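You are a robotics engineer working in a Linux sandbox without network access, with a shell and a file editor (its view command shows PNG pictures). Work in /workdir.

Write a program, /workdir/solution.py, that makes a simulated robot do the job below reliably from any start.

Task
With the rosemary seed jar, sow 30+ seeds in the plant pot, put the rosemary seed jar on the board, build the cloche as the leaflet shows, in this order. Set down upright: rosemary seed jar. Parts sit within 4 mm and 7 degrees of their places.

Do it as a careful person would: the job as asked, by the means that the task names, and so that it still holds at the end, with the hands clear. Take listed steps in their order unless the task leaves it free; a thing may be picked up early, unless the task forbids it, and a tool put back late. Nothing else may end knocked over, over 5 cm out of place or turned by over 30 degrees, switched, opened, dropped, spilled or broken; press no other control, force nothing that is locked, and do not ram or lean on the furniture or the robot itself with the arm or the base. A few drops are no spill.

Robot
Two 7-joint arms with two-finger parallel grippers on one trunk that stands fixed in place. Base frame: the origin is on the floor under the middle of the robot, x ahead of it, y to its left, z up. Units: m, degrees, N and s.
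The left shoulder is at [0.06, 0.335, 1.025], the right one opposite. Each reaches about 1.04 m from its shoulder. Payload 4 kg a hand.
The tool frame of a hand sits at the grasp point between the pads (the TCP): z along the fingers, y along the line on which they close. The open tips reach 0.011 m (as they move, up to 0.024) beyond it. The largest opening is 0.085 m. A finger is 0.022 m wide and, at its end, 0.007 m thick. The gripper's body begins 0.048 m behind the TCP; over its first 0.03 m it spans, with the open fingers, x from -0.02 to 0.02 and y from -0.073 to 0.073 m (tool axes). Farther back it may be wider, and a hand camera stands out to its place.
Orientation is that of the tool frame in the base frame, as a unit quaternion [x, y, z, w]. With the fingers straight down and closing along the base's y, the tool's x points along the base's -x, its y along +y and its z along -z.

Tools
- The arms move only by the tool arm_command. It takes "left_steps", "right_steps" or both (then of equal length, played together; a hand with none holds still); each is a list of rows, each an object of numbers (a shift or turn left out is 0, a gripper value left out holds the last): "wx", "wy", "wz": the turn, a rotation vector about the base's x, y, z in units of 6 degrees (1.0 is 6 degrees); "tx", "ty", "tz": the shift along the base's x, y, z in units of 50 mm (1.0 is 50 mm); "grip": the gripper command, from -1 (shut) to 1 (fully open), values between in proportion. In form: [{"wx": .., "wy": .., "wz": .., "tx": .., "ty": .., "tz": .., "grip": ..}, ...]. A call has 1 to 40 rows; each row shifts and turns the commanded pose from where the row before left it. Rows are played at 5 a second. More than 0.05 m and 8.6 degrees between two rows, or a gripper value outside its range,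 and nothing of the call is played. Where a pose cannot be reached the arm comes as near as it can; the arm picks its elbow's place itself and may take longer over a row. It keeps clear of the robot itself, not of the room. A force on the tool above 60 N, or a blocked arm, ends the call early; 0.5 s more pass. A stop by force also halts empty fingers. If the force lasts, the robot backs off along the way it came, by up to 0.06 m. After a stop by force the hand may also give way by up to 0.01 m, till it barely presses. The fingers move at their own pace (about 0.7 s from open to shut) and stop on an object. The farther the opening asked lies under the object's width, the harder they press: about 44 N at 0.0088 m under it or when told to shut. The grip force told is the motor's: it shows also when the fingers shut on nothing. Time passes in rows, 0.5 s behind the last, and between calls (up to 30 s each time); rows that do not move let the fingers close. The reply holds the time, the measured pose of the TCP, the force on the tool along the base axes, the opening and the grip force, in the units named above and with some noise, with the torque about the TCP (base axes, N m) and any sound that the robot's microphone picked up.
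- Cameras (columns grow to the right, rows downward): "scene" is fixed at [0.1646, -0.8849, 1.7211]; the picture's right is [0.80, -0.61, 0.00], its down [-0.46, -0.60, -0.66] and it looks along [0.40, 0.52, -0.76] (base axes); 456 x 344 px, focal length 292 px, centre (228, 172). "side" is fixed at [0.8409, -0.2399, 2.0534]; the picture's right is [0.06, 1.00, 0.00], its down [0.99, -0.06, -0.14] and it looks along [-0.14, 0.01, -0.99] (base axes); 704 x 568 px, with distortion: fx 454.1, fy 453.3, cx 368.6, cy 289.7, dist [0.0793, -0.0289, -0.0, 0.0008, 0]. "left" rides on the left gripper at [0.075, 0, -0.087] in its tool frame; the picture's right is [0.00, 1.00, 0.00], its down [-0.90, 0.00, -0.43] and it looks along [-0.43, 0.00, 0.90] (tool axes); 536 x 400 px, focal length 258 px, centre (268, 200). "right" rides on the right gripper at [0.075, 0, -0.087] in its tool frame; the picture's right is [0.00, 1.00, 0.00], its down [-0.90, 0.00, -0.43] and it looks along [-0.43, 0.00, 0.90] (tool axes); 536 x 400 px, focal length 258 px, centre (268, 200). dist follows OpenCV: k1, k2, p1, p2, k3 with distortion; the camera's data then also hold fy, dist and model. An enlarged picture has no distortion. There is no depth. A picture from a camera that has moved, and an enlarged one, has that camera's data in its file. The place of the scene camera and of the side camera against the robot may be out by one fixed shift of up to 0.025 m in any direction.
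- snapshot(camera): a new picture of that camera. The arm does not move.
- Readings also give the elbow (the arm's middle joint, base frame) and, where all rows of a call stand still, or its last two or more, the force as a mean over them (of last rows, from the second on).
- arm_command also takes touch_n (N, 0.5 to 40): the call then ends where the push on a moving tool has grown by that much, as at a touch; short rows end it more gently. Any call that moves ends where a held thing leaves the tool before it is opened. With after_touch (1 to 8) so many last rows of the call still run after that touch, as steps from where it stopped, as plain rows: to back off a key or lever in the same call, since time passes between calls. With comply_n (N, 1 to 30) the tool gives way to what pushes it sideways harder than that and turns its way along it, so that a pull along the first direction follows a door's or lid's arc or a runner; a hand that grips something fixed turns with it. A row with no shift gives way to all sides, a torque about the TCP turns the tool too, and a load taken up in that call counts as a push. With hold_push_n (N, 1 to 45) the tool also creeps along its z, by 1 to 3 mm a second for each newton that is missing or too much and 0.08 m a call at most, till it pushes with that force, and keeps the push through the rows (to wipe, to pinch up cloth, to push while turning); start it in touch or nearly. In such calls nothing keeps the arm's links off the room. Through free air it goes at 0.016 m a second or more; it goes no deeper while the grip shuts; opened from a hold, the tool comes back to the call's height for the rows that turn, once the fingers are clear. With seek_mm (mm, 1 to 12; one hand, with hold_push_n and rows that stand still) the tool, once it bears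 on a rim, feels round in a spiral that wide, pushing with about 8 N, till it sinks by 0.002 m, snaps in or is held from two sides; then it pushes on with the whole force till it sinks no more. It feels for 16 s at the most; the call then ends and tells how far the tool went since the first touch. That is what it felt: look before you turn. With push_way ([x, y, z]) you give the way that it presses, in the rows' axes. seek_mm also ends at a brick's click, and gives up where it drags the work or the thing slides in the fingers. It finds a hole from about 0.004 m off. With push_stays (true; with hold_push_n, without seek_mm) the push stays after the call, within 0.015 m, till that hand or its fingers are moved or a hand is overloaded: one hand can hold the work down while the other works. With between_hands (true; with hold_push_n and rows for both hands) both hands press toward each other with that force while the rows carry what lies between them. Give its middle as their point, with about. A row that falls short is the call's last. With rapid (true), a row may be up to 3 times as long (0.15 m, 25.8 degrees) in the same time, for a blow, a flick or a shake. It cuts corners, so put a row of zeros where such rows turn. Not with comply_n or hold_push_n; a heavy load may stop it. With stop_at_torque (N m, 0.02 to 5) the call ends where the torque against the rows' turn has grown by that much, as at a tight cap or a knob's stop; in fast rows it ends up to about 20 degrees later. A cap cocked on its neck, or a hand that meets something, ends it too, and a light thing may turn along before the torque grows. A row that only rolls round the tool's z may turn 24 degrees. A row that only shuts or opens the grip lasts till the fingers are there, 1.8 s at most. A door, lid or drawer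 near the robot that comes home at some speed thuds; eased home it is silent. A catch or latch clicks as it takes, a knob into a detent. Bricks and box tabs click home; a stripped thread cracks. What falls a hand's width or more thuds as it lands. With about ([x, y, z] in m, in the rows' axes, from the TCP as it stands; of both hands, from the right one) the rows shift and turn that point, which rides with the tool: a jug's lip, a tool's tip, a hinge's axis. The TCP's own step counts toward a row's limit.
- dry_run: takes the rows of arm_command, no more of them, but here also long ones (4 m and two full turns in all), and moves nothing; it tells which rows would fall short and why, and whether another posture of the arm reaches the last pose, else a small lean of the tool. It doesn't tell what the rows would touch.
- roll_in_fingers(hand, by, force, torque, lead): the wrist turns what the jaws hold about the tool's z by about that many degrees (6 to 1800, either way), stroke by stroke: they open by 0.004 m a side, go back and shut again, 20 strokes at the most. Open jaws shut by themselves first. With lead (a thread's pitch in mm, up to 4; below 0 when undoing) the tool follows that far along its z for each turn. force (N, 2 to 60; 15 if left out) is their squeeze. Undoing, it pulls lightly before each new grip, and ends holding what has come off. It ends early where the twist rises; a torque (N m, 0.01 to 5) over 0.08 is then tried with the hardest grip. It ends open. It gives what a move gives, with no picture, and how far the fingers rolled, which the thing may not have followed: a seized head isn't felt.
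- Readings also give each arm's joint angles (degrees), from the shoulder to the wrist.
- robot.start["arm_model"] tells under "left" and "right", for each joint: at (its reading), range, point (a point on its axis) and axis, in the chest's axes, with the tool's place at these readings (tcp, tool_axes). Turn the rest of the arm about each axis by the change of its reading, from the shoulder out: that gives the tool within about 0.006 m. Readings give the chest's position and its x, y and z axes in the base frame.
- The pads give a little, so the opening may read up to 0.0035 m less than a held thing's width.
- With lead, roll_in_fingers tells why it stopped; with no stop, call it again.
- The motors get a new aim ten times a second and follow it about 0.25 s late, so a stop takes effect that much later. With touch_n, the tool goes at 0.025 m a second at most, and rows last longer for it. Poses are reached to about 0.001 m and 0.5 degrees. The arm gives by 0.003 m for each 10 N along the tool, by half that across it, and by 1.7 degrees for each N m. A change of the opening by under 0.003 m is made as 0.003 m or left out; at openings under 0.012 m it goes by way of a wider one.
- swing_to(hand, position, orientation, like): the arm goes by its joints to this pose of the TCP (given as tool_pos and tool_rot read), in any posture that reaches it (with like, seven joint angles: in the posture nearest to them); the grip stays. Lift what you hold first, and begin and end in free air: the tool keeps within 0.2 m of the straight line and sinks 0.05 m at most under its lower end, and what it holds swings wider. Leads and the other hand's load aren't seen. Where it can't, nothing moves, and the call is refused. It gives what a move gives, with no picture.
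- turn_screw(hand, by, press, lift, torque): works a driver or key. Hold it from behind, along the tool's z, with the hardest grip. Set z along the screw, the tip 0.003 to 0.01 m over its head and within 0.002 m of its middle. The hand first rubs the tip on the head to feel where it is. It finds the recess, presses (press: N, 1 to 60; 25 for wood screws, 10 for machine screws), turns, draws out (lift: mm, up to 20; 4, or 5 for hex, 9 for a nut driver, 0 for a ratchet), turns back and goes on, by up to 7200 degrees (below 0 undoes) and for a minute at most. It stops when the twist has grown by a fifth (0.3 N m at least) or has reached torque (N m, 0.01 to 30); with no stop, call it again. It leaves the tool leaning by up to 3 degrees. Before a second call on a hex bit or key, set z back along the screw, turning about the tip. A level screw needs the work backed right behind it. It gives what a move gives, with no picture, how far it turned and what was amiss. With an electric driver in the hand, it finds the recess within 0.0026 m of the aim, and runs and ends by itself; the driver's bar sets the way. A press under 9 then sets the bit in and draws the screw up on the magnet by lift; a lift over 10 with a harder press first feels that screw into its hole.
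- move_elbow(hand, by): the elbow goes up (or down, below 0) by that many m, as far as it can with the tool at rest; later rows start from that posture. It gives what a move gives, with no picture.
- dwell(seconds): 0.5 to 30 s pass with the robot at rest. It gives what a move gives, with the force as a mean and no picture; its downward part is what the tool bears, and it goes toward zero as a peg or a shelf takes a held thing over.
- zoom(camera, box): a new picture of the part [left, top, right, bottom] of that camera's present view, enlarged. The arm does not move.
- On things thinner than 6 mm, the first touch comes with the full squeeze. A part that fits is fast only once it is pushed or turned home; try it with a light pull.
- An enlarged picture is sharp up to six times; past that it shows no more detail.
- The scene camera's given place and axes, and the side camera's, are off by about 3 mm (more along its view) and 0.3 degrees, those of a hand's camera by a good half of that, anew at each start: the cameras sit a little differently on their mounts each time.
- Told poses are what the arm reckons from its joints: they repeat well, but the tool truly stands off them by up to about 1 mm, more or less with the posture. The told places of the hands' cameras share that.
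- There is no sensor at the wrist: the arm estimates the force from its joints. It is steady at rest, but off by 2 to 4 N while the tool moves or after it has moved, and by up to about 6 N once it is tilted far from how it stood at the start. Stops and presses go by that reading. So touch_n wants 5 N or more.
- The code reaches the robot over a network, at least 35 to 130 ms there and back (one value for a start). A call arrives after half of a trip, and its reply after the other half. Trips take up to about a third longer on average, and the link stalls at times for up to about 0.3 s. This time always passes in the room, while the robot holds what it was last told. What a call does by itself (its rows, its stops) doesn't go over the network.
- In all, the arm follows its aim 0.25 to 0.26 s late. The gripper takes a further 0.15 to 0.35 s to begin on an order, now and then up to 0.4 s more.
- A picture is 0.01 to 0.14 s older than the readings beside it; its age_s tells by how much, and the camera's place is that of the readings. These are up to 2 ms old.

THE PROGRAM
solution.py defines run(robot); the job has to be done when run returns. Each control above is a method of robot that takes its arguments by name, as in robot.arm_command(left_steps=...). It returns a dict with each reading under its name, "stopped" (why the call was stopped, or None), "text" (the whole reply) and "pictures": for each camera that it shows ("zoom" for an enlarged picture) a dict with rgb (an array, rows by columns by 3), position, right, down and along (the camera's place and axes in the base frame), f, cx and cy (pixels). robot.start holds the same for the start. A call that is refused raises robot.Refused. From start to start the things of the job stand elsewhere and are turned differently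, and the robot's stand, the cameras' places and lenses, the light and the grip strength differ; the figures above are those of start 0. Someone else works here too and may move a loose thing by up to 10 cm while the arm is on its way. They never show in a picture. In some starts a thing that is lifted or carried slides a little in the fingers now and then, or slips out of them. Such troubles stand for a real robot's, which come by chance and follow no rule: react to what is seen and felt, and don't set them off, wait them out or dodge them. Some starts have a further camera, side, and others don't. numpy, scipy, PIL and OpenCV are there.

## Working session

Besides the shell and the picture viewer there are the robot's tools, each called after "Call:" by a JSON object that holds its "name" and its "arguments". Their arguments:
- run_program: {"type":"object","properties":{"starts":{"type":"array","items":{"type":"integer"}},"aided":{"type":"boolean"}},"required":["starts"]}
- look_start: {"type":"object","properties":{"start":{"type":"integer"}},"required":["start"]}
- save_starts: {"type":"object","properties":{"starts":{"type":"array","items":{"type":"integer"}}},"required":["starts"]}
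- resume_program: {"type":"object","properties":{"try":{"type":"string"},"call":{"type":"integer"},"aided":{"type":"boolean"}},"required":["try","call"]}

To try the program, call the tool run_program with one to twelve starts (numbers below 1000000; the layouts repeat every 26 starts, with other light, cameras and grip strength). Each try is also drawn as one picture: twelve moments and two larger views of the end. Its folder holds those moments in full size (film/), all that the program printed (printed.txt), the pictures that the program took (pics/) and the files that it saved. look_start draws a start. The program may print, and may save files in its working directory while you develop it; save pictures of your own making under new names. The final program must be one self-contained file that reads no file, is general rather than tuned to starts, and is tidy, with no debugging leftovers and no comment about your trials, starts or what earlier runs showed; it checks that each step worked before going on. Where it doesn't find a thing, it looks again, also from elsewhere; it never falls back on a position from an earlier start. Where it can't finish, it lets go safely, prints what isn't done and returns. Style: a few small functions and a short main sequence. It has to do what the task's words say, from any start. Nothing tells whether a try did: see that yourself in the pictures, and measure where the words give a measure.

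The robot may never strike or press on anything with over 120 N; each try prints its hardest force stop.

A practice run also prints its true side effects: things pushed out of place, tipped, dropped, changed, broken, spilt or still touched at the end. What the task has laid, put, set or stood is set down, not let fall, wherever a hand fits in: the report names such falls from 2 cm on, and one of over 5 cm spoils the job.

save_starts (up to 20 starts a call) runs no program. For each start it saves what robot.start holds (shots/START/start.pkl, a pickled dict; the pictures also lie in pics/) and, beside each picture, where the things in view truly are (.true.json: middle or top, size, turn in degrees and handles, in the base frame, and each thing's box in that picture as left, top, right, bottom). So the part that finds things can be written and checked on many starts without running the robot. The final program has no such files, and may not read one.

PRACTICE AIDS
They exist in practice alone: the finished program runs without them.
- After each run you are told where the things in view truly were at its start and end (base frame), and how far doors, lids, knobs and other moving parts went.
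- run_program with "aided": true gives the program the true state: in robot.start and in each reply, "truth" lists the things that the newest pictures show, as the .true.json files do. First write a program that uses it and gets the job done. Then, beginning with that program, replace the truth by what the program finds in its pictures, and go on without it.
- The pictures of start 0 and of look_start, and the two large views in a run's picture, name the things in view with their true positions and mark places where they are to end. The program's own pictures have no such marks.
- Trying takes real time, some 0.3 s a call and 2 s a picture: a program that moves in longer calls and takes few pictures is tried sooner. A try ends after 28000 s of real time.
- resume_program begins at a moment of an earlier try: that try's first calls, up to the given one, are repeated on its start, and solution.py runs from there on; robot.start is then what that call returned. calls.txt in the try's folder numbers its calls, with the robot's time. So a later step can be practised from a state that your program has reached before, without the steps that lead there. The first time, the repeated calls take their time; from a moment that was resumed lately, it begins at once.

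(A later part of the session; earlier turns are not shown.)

```bash
cd /workdir; ls; cat build.sh; wc -l src/*.py; cat src/a_base.py src/b_arm.py
```

```text
build.sh
lib0.py
meas.py
mont.py
pics
runs
shots
show.sh
solution.py
src
start0
t.py
tools_list.py
w
cd /workdir; cat src/a_base.py src/b_arm.py src/c_eyes.py src/d_paths.py src/e_steps.py > w/clean.py
if [ "$1" = clean ]; then cp w/clean.py solution.py; else cat w/clean.py src/y_dev.py > solution.py; fi
python -c "import ast;ast.parse(open('solution.py').read())"; wc -l w/clean.py
   70 src/a_base.py
  198 src/b_arm.py
  254 src/c_eyes.py
  143 src/d_paths.py
  357 src/e_steps.py
  188 src/x_aided.py
  101 src/y_dev.py
 1311 total
"""Sow rosemary from its jar, put the jar on the board and build the cloche."""
import itertools
from collections import namedtuple

import cv2
import numpy as np
from scipy.ndimage import gaussian_filter, map_coordinates
from scipy.spatial.transform import Rotation as Rot

X, Y, Z = np.eye(3)
TABLE, BOARD, HIGH = 0.800, 0.808, 1.16
SOCKET_RADIUS, SOCKET_TOP, DISH_FLOOR, POT_SEAT, PLUG_SEAT = 0.0585, 0.031, 0.007, 0.027, 0.174
RODS, ROD_OFFSET, HOLDER_FLOOR = ('stake', 'thermometer'), 0.0452, 0.004
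SEEDS_WANTED, SEED_AREA = 30, 1.0e-6

# Each thing as a stack of upright cylinders: radius and top above its foot.
SHAPES = {
    'dish': [(0.084, 0.022), (0.044, 0.037)],
    'pot': [(0.051, 0.085)],
    'jar': [(0.020, 0.086)],
    'dome': [(0.076, 0.125), (0.062, 0.148), (0.042, 0.160), (0.020, 0.186)],
    'plug': [(0.019, 0.025)],
    'stake': [(0.012, 0.115)],
    'thermometer': [(0.010, 0.115)],
    'holder': [(0.026, 0.030)],
}

# How each thing is held: the point of its axis `height` above its foot lies on the pads, `reach` beyond the TCP.
Grip = namedtuple('Grip', 'height reach leans roll opening squeeze standoff')
GRIPS = {
    'jar': Grip(0.048, 0.0, (70,), 180, 0.085, 0.034, 0.09),
    'pot': Grip(0.0366, 0.004, (70,), 180, 0.085, 0.0765, 0.11),
    'stake': Grip(0.114, 0.0115, (20, 35, 50), 0, 0.035, 0.0, 0.07),
    'thermometer': Grip(0.114, 0.0115, (20, 35, 50), 0, 0.035, 0.0, 0.07),
    'dome': Grip(0.176, 0.011, (20, 32, 45), 0, 0.070, 0.028, 0.07),
    'plug': Grip(0.023, 0.015, (15, 28, 40), 0, 0.055, 0.028, 0.08),
}

# What each thing goes into or onto, and how high above that one's foot its own foot ends.
SEATS = {'jar': ('board', 0.0), 'pot': ('dish', POT_SEAT), 'stake': ('dish', DISH_FLOOR),
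         'thermometer': ('dish', DISH_FLOOR), 'dome': ('dish', DISH_FLOOR), 'plug': ('dome', PLUG_SEAT)}


class Setback(Exception):
    """Something slipped, was shifted or was in the way; the step may be tried again."""


class Trouble(Exception):
    """A step cannot be done."""


def heading(yaw):
    return np.array([np.cos(np.radians(yaw)), np.sin(np.radians(yaw)), 0.0])


def bearing(way):
    return np.degrees(np.arctan2(way[..., 1], way[..., 0]))


def at_height(p, z):
    return np.array([p[0], p[1], z])


def apart(a, b):
    return float(np.hypot(a[0] - b[0], a[1] - b[1]))


def attitude(yaw, lean, roll=0.0):
    """Fingers `lean` degrees ahead of straight down; roll 0 has the camera below, 180 on top."""
    return Rot.from_euler('ZYZ', [yaw, 180 - lean, roll], degrees=True)


# ---------------------------------------------------------------- the arms

# A held thing, with its foot and its axis in the tool frame.
Load = namedtuple('Load', 'name foot axis')


def hand_balls(opening):
    """The hand as balls in its tool frame: x, y, z and radius."""
    knuckle = 0.047 + 0.13 * opening
    finger = [(0, opening / 2 + 0.001, 0.006, 0.012), (0, opening / 2 + 0.005, -0.025, 0.016),
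              (0, 0.030 + 0.33 * opening, -0.050, 0.020), (0, knuckle, -0.080, 0.020), (0.060, 0.022, -0.156, 0.028)]
    body = [(0.082, 0, -0.100, 0.024), (-0.038, 0, -0.104, 0.025), (0, 0, -0.072, 0.025), (0, 0, -0.115, 0.040)]
    wrist = [(0, 0, z, 0.046) for z in np.arange(-0.15, -0.32, -0.04)]
    return np.vstack([finger, np.array(finger) * [1, -1, 1, 1], body, wrist])


class Arm:
    """One arm: its readings, its moves, what it holds and a model of its joints."""

    def __init__(self, robot, hand):
        self.robot, self.hand, self.reply = robot, hand, robot.start
        self.side = 1 if hand == 'left' else -1
        model = robot.start['arm_model'][hand]
        axes, chest = np.array(robot.start['chest axes']), np.array(robot.start['chest position'])
        self.zero, self.limits = np.radians(model['at']), np.radians(model['range'])
        self.points = np.vstack([model['point'], model['tcp']]) @ axes + chest
        self.axes = np.array(model['axis']) @ axes
        self.axes /= np.linalg.norm(self.axes, axis=1, keepdims=True)
        self.tool = Rot.from_matrix((np.array(model['tool_axes']) @ axes).T).as_matrix()
        self.aim = self.pos, self.rot
        self.camera, self.load = Camera(self), None

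    def read(self, name):
        return np.array(self.reply[f'{self.hand}_{name}'])

    @property
    def pos(self):
        return self.read('tool_pos')

    @property
    def rot(self):
        return Rot.from_quat(self.read('tool_rot'))

    @property
    def joints(self):
        return np.radians(self.read('joint angles'))

    @property
    def foot(self):
        """Where the foot of the held thing is."""
        return self.pos + self.rot.apply(self.load.foot)

    def hold(self, name, foot, axis):
        self.load = Load(name, *self.rot.inv().apply([foot - self.pos, axis]))

    def chain(self, q):
        """Joint points with the TCP, joint axes and tool rotation, for many postures at once."""
        turn, shift = np.tile(np.eye(3), (len(q), 1, 1)), np.zeros((len(q), 3))
        points, axes = [], []
        for i in range(7):
            points.append(turn @ self.points[i] + shift)
            axes.append(turn @ self.axes[i])
            turn = turn @ Rot.from_rotvec(np.outer(q[:, i] - self.zero[i], self.axes[i])).as_matrix()
            shift = points[-1] - turn @ self.points[i]
        points.append(turn @ self.points[7] + shift)
        return np.stack(points, 1), np.stack(axes, 1), turn @ self.tool

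    def solve(self, q, pos, rot, rounds):
        """Least joint motion from q toward the poses; gives the postures and how far they miss."""
        for _ in range(rounds):
            points, axes, tool = self.chain(q)
            twist = Rot.from_matrix(rot.as_matrix() @ tool.transpose(0, 2, 1)).as_rotvec()
            miss = np.hstack([pos - points[:, 7], twist])
            jac = np.concatenate([np.cross(axes, points[:, 7:] - points[:, :7]), axes], 2)
            step = (jac @ np.linalg.solve(jac.transpose(0, 2, 1) @ jac + 2e-4 * np.eye(6), miss[..., None]))[..., 0]
            step /= np.maximum(1, np.abs(step).max(1, keepdims=True) / 0.4)
            q = np.clip(q + step, *self.limits.T)
        return q, np.linalg.norm(miss * [1, 1, 1, 0.2, 0.2, 0.2], axis=1)

    def balls(self, q, hand):
        """Centres and radii of balls that cover the hand and the arm."""
        points, _, tool = self.chain(q)
        forearm = points[:, 3:4] + np.linspace(0, 1, 7)[:, None] * (points[:, 5:6] - points[:, 3:4])
        centres = np.hstack([points[:, 7:] + hand[:, :3] @ tool.transpose(0, 2, 1), forearm])
        return centres, np.r_[hand[:, 3], [0.06] * 7]

    def send(self, rows, **options):
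        """Plays rows; after a stop the robot aims at where the tool is, and so does this arm."""
        for first in range(0, len(rows), 40):
            self.reply = self.robot.arm_command(**{self.hand + '_steps': rows[first:first + 40]}, **options)
            if self.reply['stopped']:
                self.aim = self.pos, self.rot
                break
        return self.reply['stopped']

    def follow(self, poses, step=0.03, turn=6.0, **options):
        """Straight lines through the poses; gives the reason if the call was stopped."""
        rows = []
        for pos, rot in poses:
            shift, twist = pos - self.aim[0], (rot * self.aim[1].inv()).as_rotvec(degrees=True)
            count = int(max(1, np.ceil(np.linalg.norm(shift) / step), np.ceil(np.linalg.norm(twist) / turn)))
            values = np.r_[shift / 0.05, twist / 6] / count
            rows += [dict(zip(('tx', 'ty', 'tz', 'wx', 'wy', 'wz'), values.tolist()))] * count
            self.aim = pos, rot
        return self.send(rows, **options)

    def move(self, pos, rot=None, **options):
        return self.follow([(pos, self.aim[1] if rot is None else rot)], **options)

    def shift(self, by, **options):
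        return self.move(self.aim[0] + by, **options)

    def grip(self, opening):
        self.send([{'grip': float(np.clip(opening / 0.0425 - 1, -1, 1))}])

    def wait(self, seconds):
        self.reply = self.robot.dwell(seconds=seconds)

    def swing(self, pos, rot, posture):
        self.reply = self.robot.swing_to(hand=self.hand, position=pos.tolist(), orientation=rot.as_quat().tolist(),
                                         like=np.degrees(posture).tolist())
        self.aim = self.pos, self.rot


# ---------------------------------------------------------------- choosing a way

Leg = namedtuple('Leg', 'paths cylinders opening')


def clearance(centres, radii, cylinders):
    """Each ball's gap to the nearest of the cylinders (x, y, radius, top) or to the table."""
    sideways = np.linalg.norm(centres[..., None, :2] - cylinders[:, :2], axis=-1) - cylinders[:, 2]
    above = centres[..., None, 2] - cylinders[:, 3]
    gaps = np.hypot(np.maximum(sideways, 0), np.maximum(above, 0)).min(-1)
    return np.minimum(gaps, centres[..., 2] - BOARD + 0.02) - radii


def posture_costs(arm, q, miss, leg):
    """Costs for lack of room, of joint travel, of wrist bend and of reach; 10 is too much."""
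    def lack(value, wanted):
        return 10 * np.maximum(0, 1 - value / wanted) ** 3
    spare = np.degrees(np.minimum(q - arm.limits[:, 0], arm.limits[:, 1] - q)).min(1)
    gaps = clearance(*arm.balls(q, hand_balls(leg.opening)), leg.cylinders)
    return np.array([lack(gaps, 0.03).sum(1), lack(spare, 30),
                     0.6 * lack(np.degrees(np.abs(q[:, 5])), 40), (miss / 0.003) ** 2])


def path_cost(arm, q, paths, leg):
    """Plays equally long paths from the postures q; gives the cost of each and the last postures."""
    points, _, tool = arm.chain(q)
    pos, rot, costs = points[:, 7], Rot.from_matrix(tool), []
    for poses in zip(*paths):
        shift = np.array([p for p, _ in poses]) - pos
        twist = (Rot.concatenate([r for _, r in poses]) * rot.inv()).as_rotvec()
        count = int(1 + max(np.abs(shift).max() / 0.04, np.abs(twist).max() / 0.2))
        for _ in range(count):
            pos, rot = pos + shift / count, Rot.from_rotvec(twist / count) * rot
            q, miss = arm.solve(q, pos, rot, 3)
            costs.append(posture_costs(arm, q, miss, leg))
    return (np.max(costs, 0) + np.mean(costs, 0)).sum(0), q


def first_postures(arm, pos, rot):
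    """Distinct elbow-up postures that reach a pose."""
    toward = bearing(pos - 0.31 * rot.apply(Z) - arm.points[1])
    seeds = np.radians([(swivel - toward, 25, swivel, 90, a, b, c) for swivel in (-35, 0, 35)
                        for a in (-110, 0, 110) for b in (-60, 60) for c in (-140, -30, 60, 150)])
    q, miss = arm.solve(seeds, pos, rot, 30)
    kept = []
    for posture in q[(miss < 0.001) & (arm.chain(q)[0][:, 3, 2] > 1.2)]:
        if all(np.abs(posture - other).max() > 0.5 for other in kept):
            kept.append(posture)
    return kept


def best_way(arm, legs, swing):
    """Cheapest path of the first leg that also leaves a way through the later legs.

    A leg has alternative paths, the cylinders to keep clear of and the fingers' opening.
    Gives the cost, the posture to begin in and the path.
    """
    starts = [(q, path) for path in legs[0].paths for q in (first_postures(arm, *path[0]) if swing else [arm.joints])]
    if not starts:
        return np.inf, None, None
    q, origin = np.array([posture for posture, _ in starts]), np.arange(len(starts))
    on_the_way = [posture_costs(arm, q + share * (arm.joints - q), 0 * origin, legs[0])[0] for share in np.arange(0, 1, 0.1)]
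    effort = 0.05 * np.abs(q - arm.joints).max(1) + swing * np.max(on_the_way, 0)
    cost, q = path_cost(arm, q, [path for _, path in starts], legs[0])
    cost += effort
    for leg in legs[1:]:
        kept = np.argsort(cost)[:20]
        repeated = np.repeat(kept, len(leg.paths))
        more, q = path_cost(arm, q[repeated], leg.paths * len(kept), leg)
        cost, origin = cost[repeated] + more, origin[repeated]
    best = np.argmin(cost)
    return (cost[best], *starts[origin[best]])
```

```bash
cd /workdir; cat src/c_eyes.py src/d_paths.py
```

```text
# ---------------------------------------------------------------- what things look like

def ring(radius, height, count=32, arc=180, thick=0.0, middle=(0, 0)):
    """Outline points of a level circle as rows of place, tangent and the radius of the wire."""
    a = np.radians(arc) * ((np.arange(count) + 0.5) / count * 2 - 1)
    cos, sin, one = np.cos(a), np.sin(a), np.ones(count)
    return np.c_[middle[0] + radius * cos, middle[1] + radius * sin, height * one, -sin, cos, 0 * one, thick * one]


def line(start, end, count=8, thick=0.0):
    way, share = np.subtract(end, start), (np.arange(count) + 0.5) / count
    return np.c_[start + np.outer(share, way), np.tile(way / np.linalg.norm(way), (count, 1)), thick * np.ones(count)]


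def flanks(low, high, radii, count=8):
    """The two sides of an upright cylinder or cone."""
    return np.vstack([line(low * Z, high * Z, count, side * np.linspace(*radii, count)) for side in (1, -1)])


def frame(half_x, half_y, height, counts):
    corners = [(x * half_x, y * half_y, height) for x, y in ((1, -1), (1, 1), (-1, 1), (-1, -1), (1, -1))]
    return np.vstack([line(a, b, count) for a, b, count in zip(corners, corners[1:], 2 * counts)])


def shifted(parts, by):
    return np.vstack(parts) + np.r_[by, 0, 0, 0, 0]


def mirrored(start, end, count, by):
    return np.vstack([line(start, end, count), line(np.multiply(start, by), np.multiply(end, by), count)])


# A look: the least score, outline points, patches (colour, weight, points), and whether its x turns to the camera.
Look = namedtuple('Look', 'least outline patches round')


def look_of(least, outline, patches=(), is_round=True):
    return Look(least, np.vstack(outline), [(colour, weight, p[:, :3]) for colour, weight, p in patches], is_round)


PADS = [mirrored(start, end, count, (1, -1, 1)) for start, end, count in (
    ((0.011, 0.0441, 0.0082), (0.011, 0.0494, 0.0082), 6), ((0.011, 0.0441, -0.0255), (0.011, 0.0494, -0.0255), 6),
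    ((0.011, 0.0442, -0.024), (0.011, 0.0442, 0.008), 10), ((0.011, 0.0493, -0.024), (0.011, 0.0493, 0.008), 10),
    ((0.006, 0.0429, 0.0118), (-0.007, 0.0429, 0.0118), 10), ((-0.0108, 0.0429, -0.024), (-0.0108, 0.0429, 0.006), 16))]
ROUND_SOCKET = [ring(0.008, 0, 24), ring(0.0044, 0, 16)]
SLOT = [frame(0.0077, 0.012, 0, (8, 6)), frame(0.0022, 0.0068, 0, (8, 4))]
POT_RIM = ring(0.0458, 0.0824, 64, thick=0.0025)
LOOKS = {
    'pads': look_of(0.3, PADS, is_round=False),
    'board': look_of(0.3, [frame(0.28, 0.1, 0, (20, 48))], is_round=False),
    'dish': look_of(0.4, [ring(0.0837, 0.0219, 40), ring(0.0789, 0.0219, 40), ring(0.0837, 0, 12, 70),
                          ring(0.043, 0.0371, 24), ring(0.0401, 0.0371, 16)],
                    [('blue', 0.3, ring(0.072, 0.015, 16)), ('blue', -0.3, ring(0.105, 0.01, 12))]),
    'sockets': look_of(0.25, [shifted(ROUND_SOCKET, (SOCKET_RADIUS, 0, SOCKET_TOP)),
                              shifted(SLOT, (-SOCKET_RADIUS, 0, SOCKET_TOP))], is_round=False),
    'stake socket': look_of(0.3, SLOT, is_round=False),
    'thermometer socket': look_of(0.3, ROUND_SOCKET + [flanks(-0.02, 0, (0.008, 0.008), 4)]),
    'pot': look_of(0.6, [POT_RIM, flanks(0.035, 0.07, (0.0394, 0.0435)), ring(0.0334, 0, 8, 60)],
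                   [('soil', 0.5, np.vstack([ring(0.012, 0.075, 8), ring(0.025, 0.075, 16)]))]),
    'jar': look_of(0.45, [ring(0.0152, 0.070, 40, thick=0.0017), ring(0.0152, 0.070, 24, thick=-0.0017),
                          flanks(0.004, 0.056, (0.0201, 0.0201))],
                   [('green', 0.3, ring(0.0152, 0.071, 16)), ('green', -0.3, ring(0.024, 0.071, 8))]),
    'dome': look_of(0.45, [ring(0.0189, 0.186), ring(0.0132, 0.186, 24), flanks(0.16, 0.184, (0.0188, 0.0188), 6),
                           ring(0.0733, 0.0027, 24, thick=0.0017), ring(0.0733, 0.0027, 24, thick=-0.0017)],
                    [('green', 0.3, ring(0.016, 0.186, 12)), ('green', -0.3, ring(0.035, 0.18, 12))]),
    'plug': look_of(0.45, [ring(0.0177, 0.025), flanks(0.014, 0.024, (0.0188, 0.0188), 4), ring(0.0188, 0.0128, 12, 60)],
                    [('yellow', 0.3, ring(0.015, 0.025, 12)), ('yellow', -0.3, ring(0.034, 0.02, 12))]),
    'holder': look_of(0.3, [frame(0.0198, 0.07, 0.03, (24, 12)), shifted([ring(0.0034, 0.03, 10)], ROD_OFFSET * Y),
                            shifted([frame(0.0028, 0.0067, 0.03, (4, 2))], -ROD_OFFSET * Y)], is_round=False),
    'stake': look_of(0.25, [frame(0.0015, 0.009, 0.115, (8, 4))] + [
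        mirrored((0.0015, y, 0.085), (0.0015, y, 0.113), 4, (-1, 1, 1)) for y in (0.009, -0.009)], is_round=False),
    'thermometer': look_of(0.5, [ring(0.0068, 0.115, 20), flanks(0.103, 0.114, (0.007, 0.007), 5)],
                           [('red', 0.5, ring(0.004, 0.115, 8)), ('red', -0.5, ring(0.013, 0.115, 12))]),
    'held pot': look_of(0.25, [POT_RIM, ring(0.0458, 0.0824, 32, thick=-0.0025)]),
    'held stake': look_of(0.4, [mirrored((0.0015, 0.006, 0.0005), (0.0015, 0.006, 0.025), 10, (-1, 1, 1)),
                                line((-0.0012, 0.006, 0), (0.0012, 0.006, 0), 10)],
                          [('tan', 0.3, line((0, 0.006, 0.0004), (0, 0.006, 0.004))),
                           ('tan', -0.3, line((0, 0.006, -0.0004), (0, 0.006, -0.004)))], is_round=False),
    'held thermometer': look_of(0.3, [mirrored((0, 0.0007, 0.0002), (0, 0.0024, 0.004), 10, (1, -1, 1)),
                                      flanks(0.005, 0.064, (0.0025, 0.0025), 12), ring(0.0006, 0.0003, 4, 60),
                                      ring(0.0069, 0.0719, 12, 60), flanks(0.074, 0.09, (0.0069, 0.0069), 4)]),
}

# Hue with its tolerance in degrees, and the saturation that counts in full.
COLOURS = {'blue': (200, 35, 0.2), 'green': (150, 55, 0.22), 'yellow': (46, 14, 0.6), 'red': (2, 14, 0.6),
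           'tan': (35, 20, 0.5), 'seed': (28, 18, 0.6)}


# ---------------------------------------------------------------- pictures

def ramp(value, low, high):
    return np.clip((value - low) / (high - low), 0, 1)


class View:
    """A picture with its camera, and its maps of edges and colours."""

    def __init__(self, picture, eye, turn=Rot.identity()):
        self.rgb, self.eye, self.f = picture['rgb'].astype(np.float32), eye, picture['f']
        self.axes = turn.apply([picture['right'], picture['down'], picture['along']])
        self.centre = np.array([picture['cx'], picture['cy']]) - 0.5
        self.maps = {}

    def local(self, points):
        return (points - self.eye) @ self.axes.T

    def pixels(self, local):
        return self.centre + self.f * local[..., :2] / np.maximum(local[..., 2:], 0.01)

    def edges(self):
        """Edge direction as a doubled angle; its length is near 1 on the crest of any clear edge."""
        smooth = cv2.GaussianBlur(np.sqrt(self.rgb), (0, 0), 1.0)
        dx, dy = (cv2.Scharr(smooth, -1, *order) / 32 for order in ((1, 0), (0, 1)))
        xx, yy, xy = (dx * dx).sum(2), (dy * dy).sum(2), (dx * dy).sum(2)
        floor = 0.02 + 3 * np.percentile(xx + yy, 30)
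        return ((xx - yy + 2j * xy) / (cv2.dilate(xx + yy, np.ones((3, 3))) + floor)).astype(np.complex64)

    def soil(self):
        """Where the picture is dark and crumbly."""
        grey = np.sqrt(self.rgb).mean(2)
        crumbs = np.abs(gaussian_filter(grey, 1.5) - gaussian_filter(grey, 4))
        return ramp(gaussian_filter(crumbs, 4), 0.1, 0.2) * ramp(gaussian_filter(grey, 4), 9, 7.5)

    def colour(self, name):
        hue, saturation, value = cv2.split(cv2.cvtColor(cv2.blur(self.rgb, (3, 3)) / 255, cv2.COLOR_RGB2HSV))
        wanted, tolerance, full = COLOURS[name]
        return (ramp(np.abs((hue - wanted + 180) % 360 - 180), tolerance, tolerance / 2)
                * ramp(saturation, 0.6 * full, full) * ramp(value, 0.04, 0.1))

    def layer(self, name, blur):
        if (name, blur) not in self.maps:
            if blur:
                made = gaussian_filter(self.layer(name, 0), blur) * (np.sqrt(1 + blur) if name == 'edges' else 1)
            else:
                made = self.colour(name) if name in COLOURS else getattr(self, name)()
            self.maps[name, blur] = made
        return self.maps[name, blur]

    def sample(self, name, local, blur=0):
        at = self.pixels(local)
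        return map_coordinates(self.layer(name, blur), [at[..., 1], at[..., 0]], order=int(blur < 2))


def turns(poses):
    """The rotations of poses, each given as foot, tilt as a level rotation vector, and yaw."""
    return (Rot.from_rotvec(poses[..., 3:] * [1, 1, 0], degrees=True)
            * Rot.from_rotvec(poses[..., 3:] * Z, degrees=True))


def placing(view, look, poses):
    """For each pose, the look's axes and its foot in the camera's frame."""
    if look.round:
        poses = np.c_[poses[:, :5], bearing(view.eye - poses[:, :3])]
    return (view.axes @ turns(poses).as_matrix()).transpose(0, 2, 1), view.local(poses[:, None, :3])


def outline_at(view, look, axes, feet):
    """The outline's points in the camera's frame, and their normals in the picture as complex numbers."""
    points, wire = look.outline[:, :3] @ axes + feet, look.outline[:, 6:]
    normals = np.cross(points, look.outline[:, 3:6] @ axes)
    square = (normals ** 2).sum(-1, keepdims=True)
    return (points + normals * wire / np.sqrt(np.maximum(square - wire ** 2, 1e-5)),
            normals[..., 0] + 1j * normals[..., 1] + 1e-12)


def match(view, look, poses, blur=0):
    """For each pose, the share of the outline that lies on edges plus how well the colours agree."""
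    axes, feet = placing(view, look, poses)
    points, normals = outline_at(view, look, axes, feet)
    score = (view.sample('edges', points, blur) * normals.conj() / normals).real.mean(1)
    for colour, weight, spots in look.patches:
        score += weight * view.sample(colour, spots @ axes + feet, blur).mean(1)
    return score


def fit(view, look, pose, reach):
    """The best pose near a guess, and its score: a grid search, then differential evolution.

    Each row of reach is the largest change of the pose in one way; going that far costs a little.
    """
    size = np.radians(np.linalg.norm(look.outline[:, :3], axis=1).max())
    spans, step = np.linalg.norm(reach * [1, 1, 1, size, size, size], axis=1), 0.001
    while np.prod(2 * np.ceil(spans / step) + 1) > 20000:
        step *= 1.2
    counts = np.ceil(spans / step)
    tries = np.array(list(itertools.product(*[np.arange(-n, n + 1) / n for n in counts])))
    blur, random = 0.4 * step * view.f / max(0.1, view.local(pose[:3])[2]), np.random.default_rng(0)
    for shrink in 0.78 ** np.arange(20):
        scores = match(view, look, pose + tries @ reach, min(8, int(blur * shrink)))
        order = np.argsort(0.02 * (tries ** 2).sum(1) - scores)
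        elite = tries[order[:40]]
        a, b, c = random.choice(elite, (3, 400))
        tries = np.vstack([elite, a + 0.6 * (b - c) + 0.3 * shrink * random.normal(size=a.shape) / counts]).clip(-1, 1)
    return pose + elite[0] @ reach, scores[order[0]]


def ways(level=0.0, up=0.0, yaw=0.0, tilt=0.0, pivot=0.0):
    """The reach of a fit along the base's axes; it tilts about a point `pivot` above the foot."""
    sizes = np.array([level, level, up, tilt, tilt, yaw])
    reach = np.diag(sizes)
    reach[3, 1], reach[4, 0] = np.radians(tilt) * pivot, -np.radians(tilt) * pivot
    return reach[sizes > 0]


class Camera:
    """A hand's camera; the pads in its first picture tell where on the hand it really sits."""

    def __init__(self, arm):
        self.arm, self.first, self.to_tool = arm, arm.robot.start['pictures'][arm.hand], arm.rot.inv()
        self.size = np.array(self.first['rgb'].shape[1::-1])
        told = self.to_tool.apply(self.first['position'] - arm.pos)
        pads, score = fit(View(self.first, told, self.to_tool), LOOKS['pads'], np.zeros(6), ways(0.006, 0.008))
        self.mount = told - pads[:3] * (score > LOOKS['pads'].least)

    @property
    def eye(self):
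        return self.arm.pos + self.arm.rot.apply(self.mount)

    def enlarge(self, low, high):
        reply = self.arm.robot.zoom(camera=self.arm.hand, box=np.r_[low, high].astype(int).tolist())
        return View(reply['pictures']['zoom'], self.eye)

    def whole(self):
        """The whole view, put together from its four quarters enlarged."""
        half = self.size // 2
        rows = [[self.enlarge(half * (x, y), half * (x + 1, y + 1)) for x in (0, 1)] for y in (0, 1)]
        view = rows[0][0]
        view.rgb = np.vstack([np.hstack([tile.rgb for tile in row]) for row in rows])
        return view

    def close_up(self, look, poses):
        """A picture that holds the look at all these poses, and the part of the look that is in view."""
        lens = View(self.first, self.eye, self.arm.rot * self.to_tool)
        points = outline_at(lens, look, *placing(lens, look, poses))[0]
        at = lens.pixels(points)
        inside = ((at[0] > 0) & (at[0] < self.size)).all(1)
        if inside.mean() < 0.3:
            return None, None
        at = at[:, inside].reshape(-1, 2).clip(0, self.size)
        shares = 1 / 6, lens.f * 0.08 / np.median(points[..., 2]) / self.size[1], *(1.15 * np.ptp(at, axis=0) / self.size)
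        box = self.size * min(1, max(shares))
        low = ((at.min(0) + at.max(0) - box) / 2).clip(0, self.size - box)
        return self.enlarge(low, low + box), look._replace(outline=look.outline[inside])

    def measure(self, name, foot, reach, yaw=0.0, axis=Z):
        """The pose of a look near a guess, or None where it isn't there."""
        guess = np.r_[foot, np.degrees(np.cross(Z, axis))[:2], yaw]
        view, look = self.close_up(LOOKS[name], guess + np.vstack([0 * guess, reach, -reach]))
        if view is None:
            return None
        pose, score = fit(view, look, guess, reach)
        return pose if score > look.least else None


# ---------------------------------------------------------------- the bench and the ways over it

YAWS = range(-60, 61, 12)


class Bench:
    """The arms, and where the foot of each thing was last seen and how it was turned."""

    def __init__(self, robot):
        self.arms = [Arm(robot, 'left'), Arm(robot, 'right')]
        self.at, self.yaw = {}, {}

    def other(self, arm):
        return self.arms[arm is self.arms[0]]

    def cylinders(self, *left_out):
        """What the arms keep clear of: the things, the robot's trunk and the leaflet's side of the table."""
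        rows = [(*p[:2], radius, p[2] + top) for name, p in self.at.items() if name not in left_out
                for radius, top in SHAPES.get(name, [])]
        rows += [(0, 0, 0.05, 2.0)] + [(0.06, y, 0.12, 0.89) for y in (-0.35, -0.12, 0.12, 0.35)]
        if 'holder' in self.at:
            ends = [self.at['holder'] + s * 0.048 * heading(self.yaw['holder'] + 90) for s in (1, -1)]
            rows += [(x, y, 0.028, z + 0.03) for x, y, z in ends]
        if 'board' in self.at:
            x, y = self.at['board'][:2]
            rows += [(x + dx, y - dy, 0.05, 1.07) for dx in (-0.06, 0, 0.06) for dy in np.arange(0.356, 0.7, 0.1)]
        return np.array(rows)

    def height_over(self, name, start, end):
        """Lowest height of a thing's foot that clears all that stands between two places."""
        cylinders = self.cylinders(name)
        line = np.linspace(start[:2], end[:2], 40)
        gaps = np.linalg.norm(line[:, None] - cylinders[:, :2], axis=-1).min(0) - cylinders[:, 2]
        return cylinders[gaps < SHAPES[name][0][0] + 0.02, 3].max(initial=BOARD) + 0.015

    def outward(self, name):
        """From the dish's middle toward a rod's socket."""
        return heading(self.yaw['dish']) * (1 if name == 'thermometer' else -1)

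    def seat(self, name):
        """Where a part's foot is to end."""
        base, height = SEATS[name]
        return self.at[base] + height * Z + (SOCKET_RADIUS * self.outward(name) if name in RODS else 0)

    def free_spots(self):
        """The places on the board with most room around them."""
        cylinders, yaw = self.cylinders('jar'), self.yaw['board']
        spots = np.array([self.at['board'] + u * heading(yaw) + v * heading(yaw + 90)
                          for u in np.arange(-0.24, 0.245, 0.015) for v in np.arange(-0.06, 0.065, 0.02)])
        room = (np.linalg.norm(spots[:, None, :2] - cylinders[:, :2], axis=-1) - cylinders[:, 2]).min(1)
        return spots[room > 0.75 * room.max()]


def tcp_for(name, foot, rot):
    return foot + GRIPS[name].height * Z - rot.apply(GRIPS[name].reach * Z)


def leaving(pos, rot, back):
    """From a pose back along the fingers, then up."""
    away = pos - back * rot.apply(Z)
    return [(pos, rot), (away, rot), (at_height(away, max(away[2] + 0.01, HIGH)), rot)]


def yaws_for(name, yaw):
    """The stake is flat, so the fingers have to be in line with its slot."""
    return [yaw % 180 - 90] if name == 'stake' else YAWS


def fetch_leg(bench, name, lean):
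    """From high up to a stand-off, on to the grasp, and up with the thing."""
    grip, foot, paths = GRIPS[name], bench.at[name], []
    lifted = at_height(foot, bench.height_over(name, foot, bench.seat(name)))
    for yaw in yaws_for(name, bench.yaw['holder']):
        rot = attitude(yaw, lean, grip.roll)
        paths.append(leaving(tcp_for(name, foot, rot), rot, grip.standoff)[::-1] + [(tcp_for(name, lifted, rot), rot)])
    return Leg(paths, bench.cylinders(name), grip.opening)


def place_leg(bench, name, lean):
    """Across to above the seat, down, and away."""
    grip, paths = GRIPS[name], []
    seats = bench.free_spots() if name == 'jar' else [bench.seat(name)]
    for yaw, seat in itertools.product(yaws_for(name, bench.yaw['dish']), seats):
        rot, above = attitude(yaw, lean, grip.roll), at_height(seat, bench.height_over(name, bench.at[name], seat))
        paths.append([(tcp_for(name, above, rot), rot)] + leaving(tcp_for(name, seat, rot), rot, 0.07))
    return Leg(paths, bench.cylinders(name, *['pot'] * (name in RODS)), grip.opening)


def pour_leg(bench):
    """The jar's mouth stays over the pot's middle and sinks while the hand rolls, and back."""
    grip, paths = GRIPS['jar'], []
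    mouth = attitude(0, grip.leans[0], 180).inv().apply((0.086 - grip.height) * Z)
    for yaw, way in itertools.product(YAWS, (1, -1)):
        path = []
        for roll in np.linspace(0, 160, 11):
            rot = attitude(yaw, np.interp(roll, (0, 90, 160), (grip.leans[0], 76, 93)), 180 + way * roll)
            above = np.interp(roll, (0, 90, 125, 150), (0.15, 0.09, 0.062, 0.052))
            path.append((bench.at['pot'] + (0.085 + above) * Z - rot.apply(mouth), rot))
        paths.append(path + path[-2::-1])
    return Leg(paths, bench.cylinders('jar', 'pot'), 0.04)


def plans_for(bench, name):
    """The legs that take a thing to its seat, for each lean of the hand."""
    for lean in GRIPS[name].leans:
        pouring = [pour_leg(bench)] if name == 'jar' else []
        yield [fetch_leg(bench, name, lean), *pouring, place_leg(bench, name, lean)]


def pose_plan(bench, pos, rot):
    return [Leg([[(np.array(pos), rot)]], bench.cylinders(), 0.085)]


def rise(arm):
    if arm.pos[2] < HIGH - 0.02:
        arm.move(at_height(arm.pos, HIGH))


def park(bench, arm):
    """Out of the way at its own side, with its camera on the board."""
    spot = (0.32, 0.56 * arm.side, 1.25)
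    if np.linalg.norm(arm.pos - spot) > 0.02:
        rise(arm)
        _, posture, path = best_way(arm, pose_plan(bench, spot, attitude(-50 * arm.side, 58, 180)), swing=True)
        arm.swing(*path[0], posture)


def begin(bench, plans):
    """Swings an arm to the start of the first easy plan, or else of the easiest; the other arm parks."""
    options = []
    for legs in plans:
        options += [(*best_way(arm, legs, swing=True), arm) for arm in bench.arms]
        cost, posture, path, arm = min(options, key=lambda option: option[0])
        if cost < 5:
            break
    if cost > 200:
        raise Trouble('no arm has a clear way')
    park(bench, bench.other(arm))
    rise(arm)
    arm.swing(*path[0], posture)
    return arm, path
```

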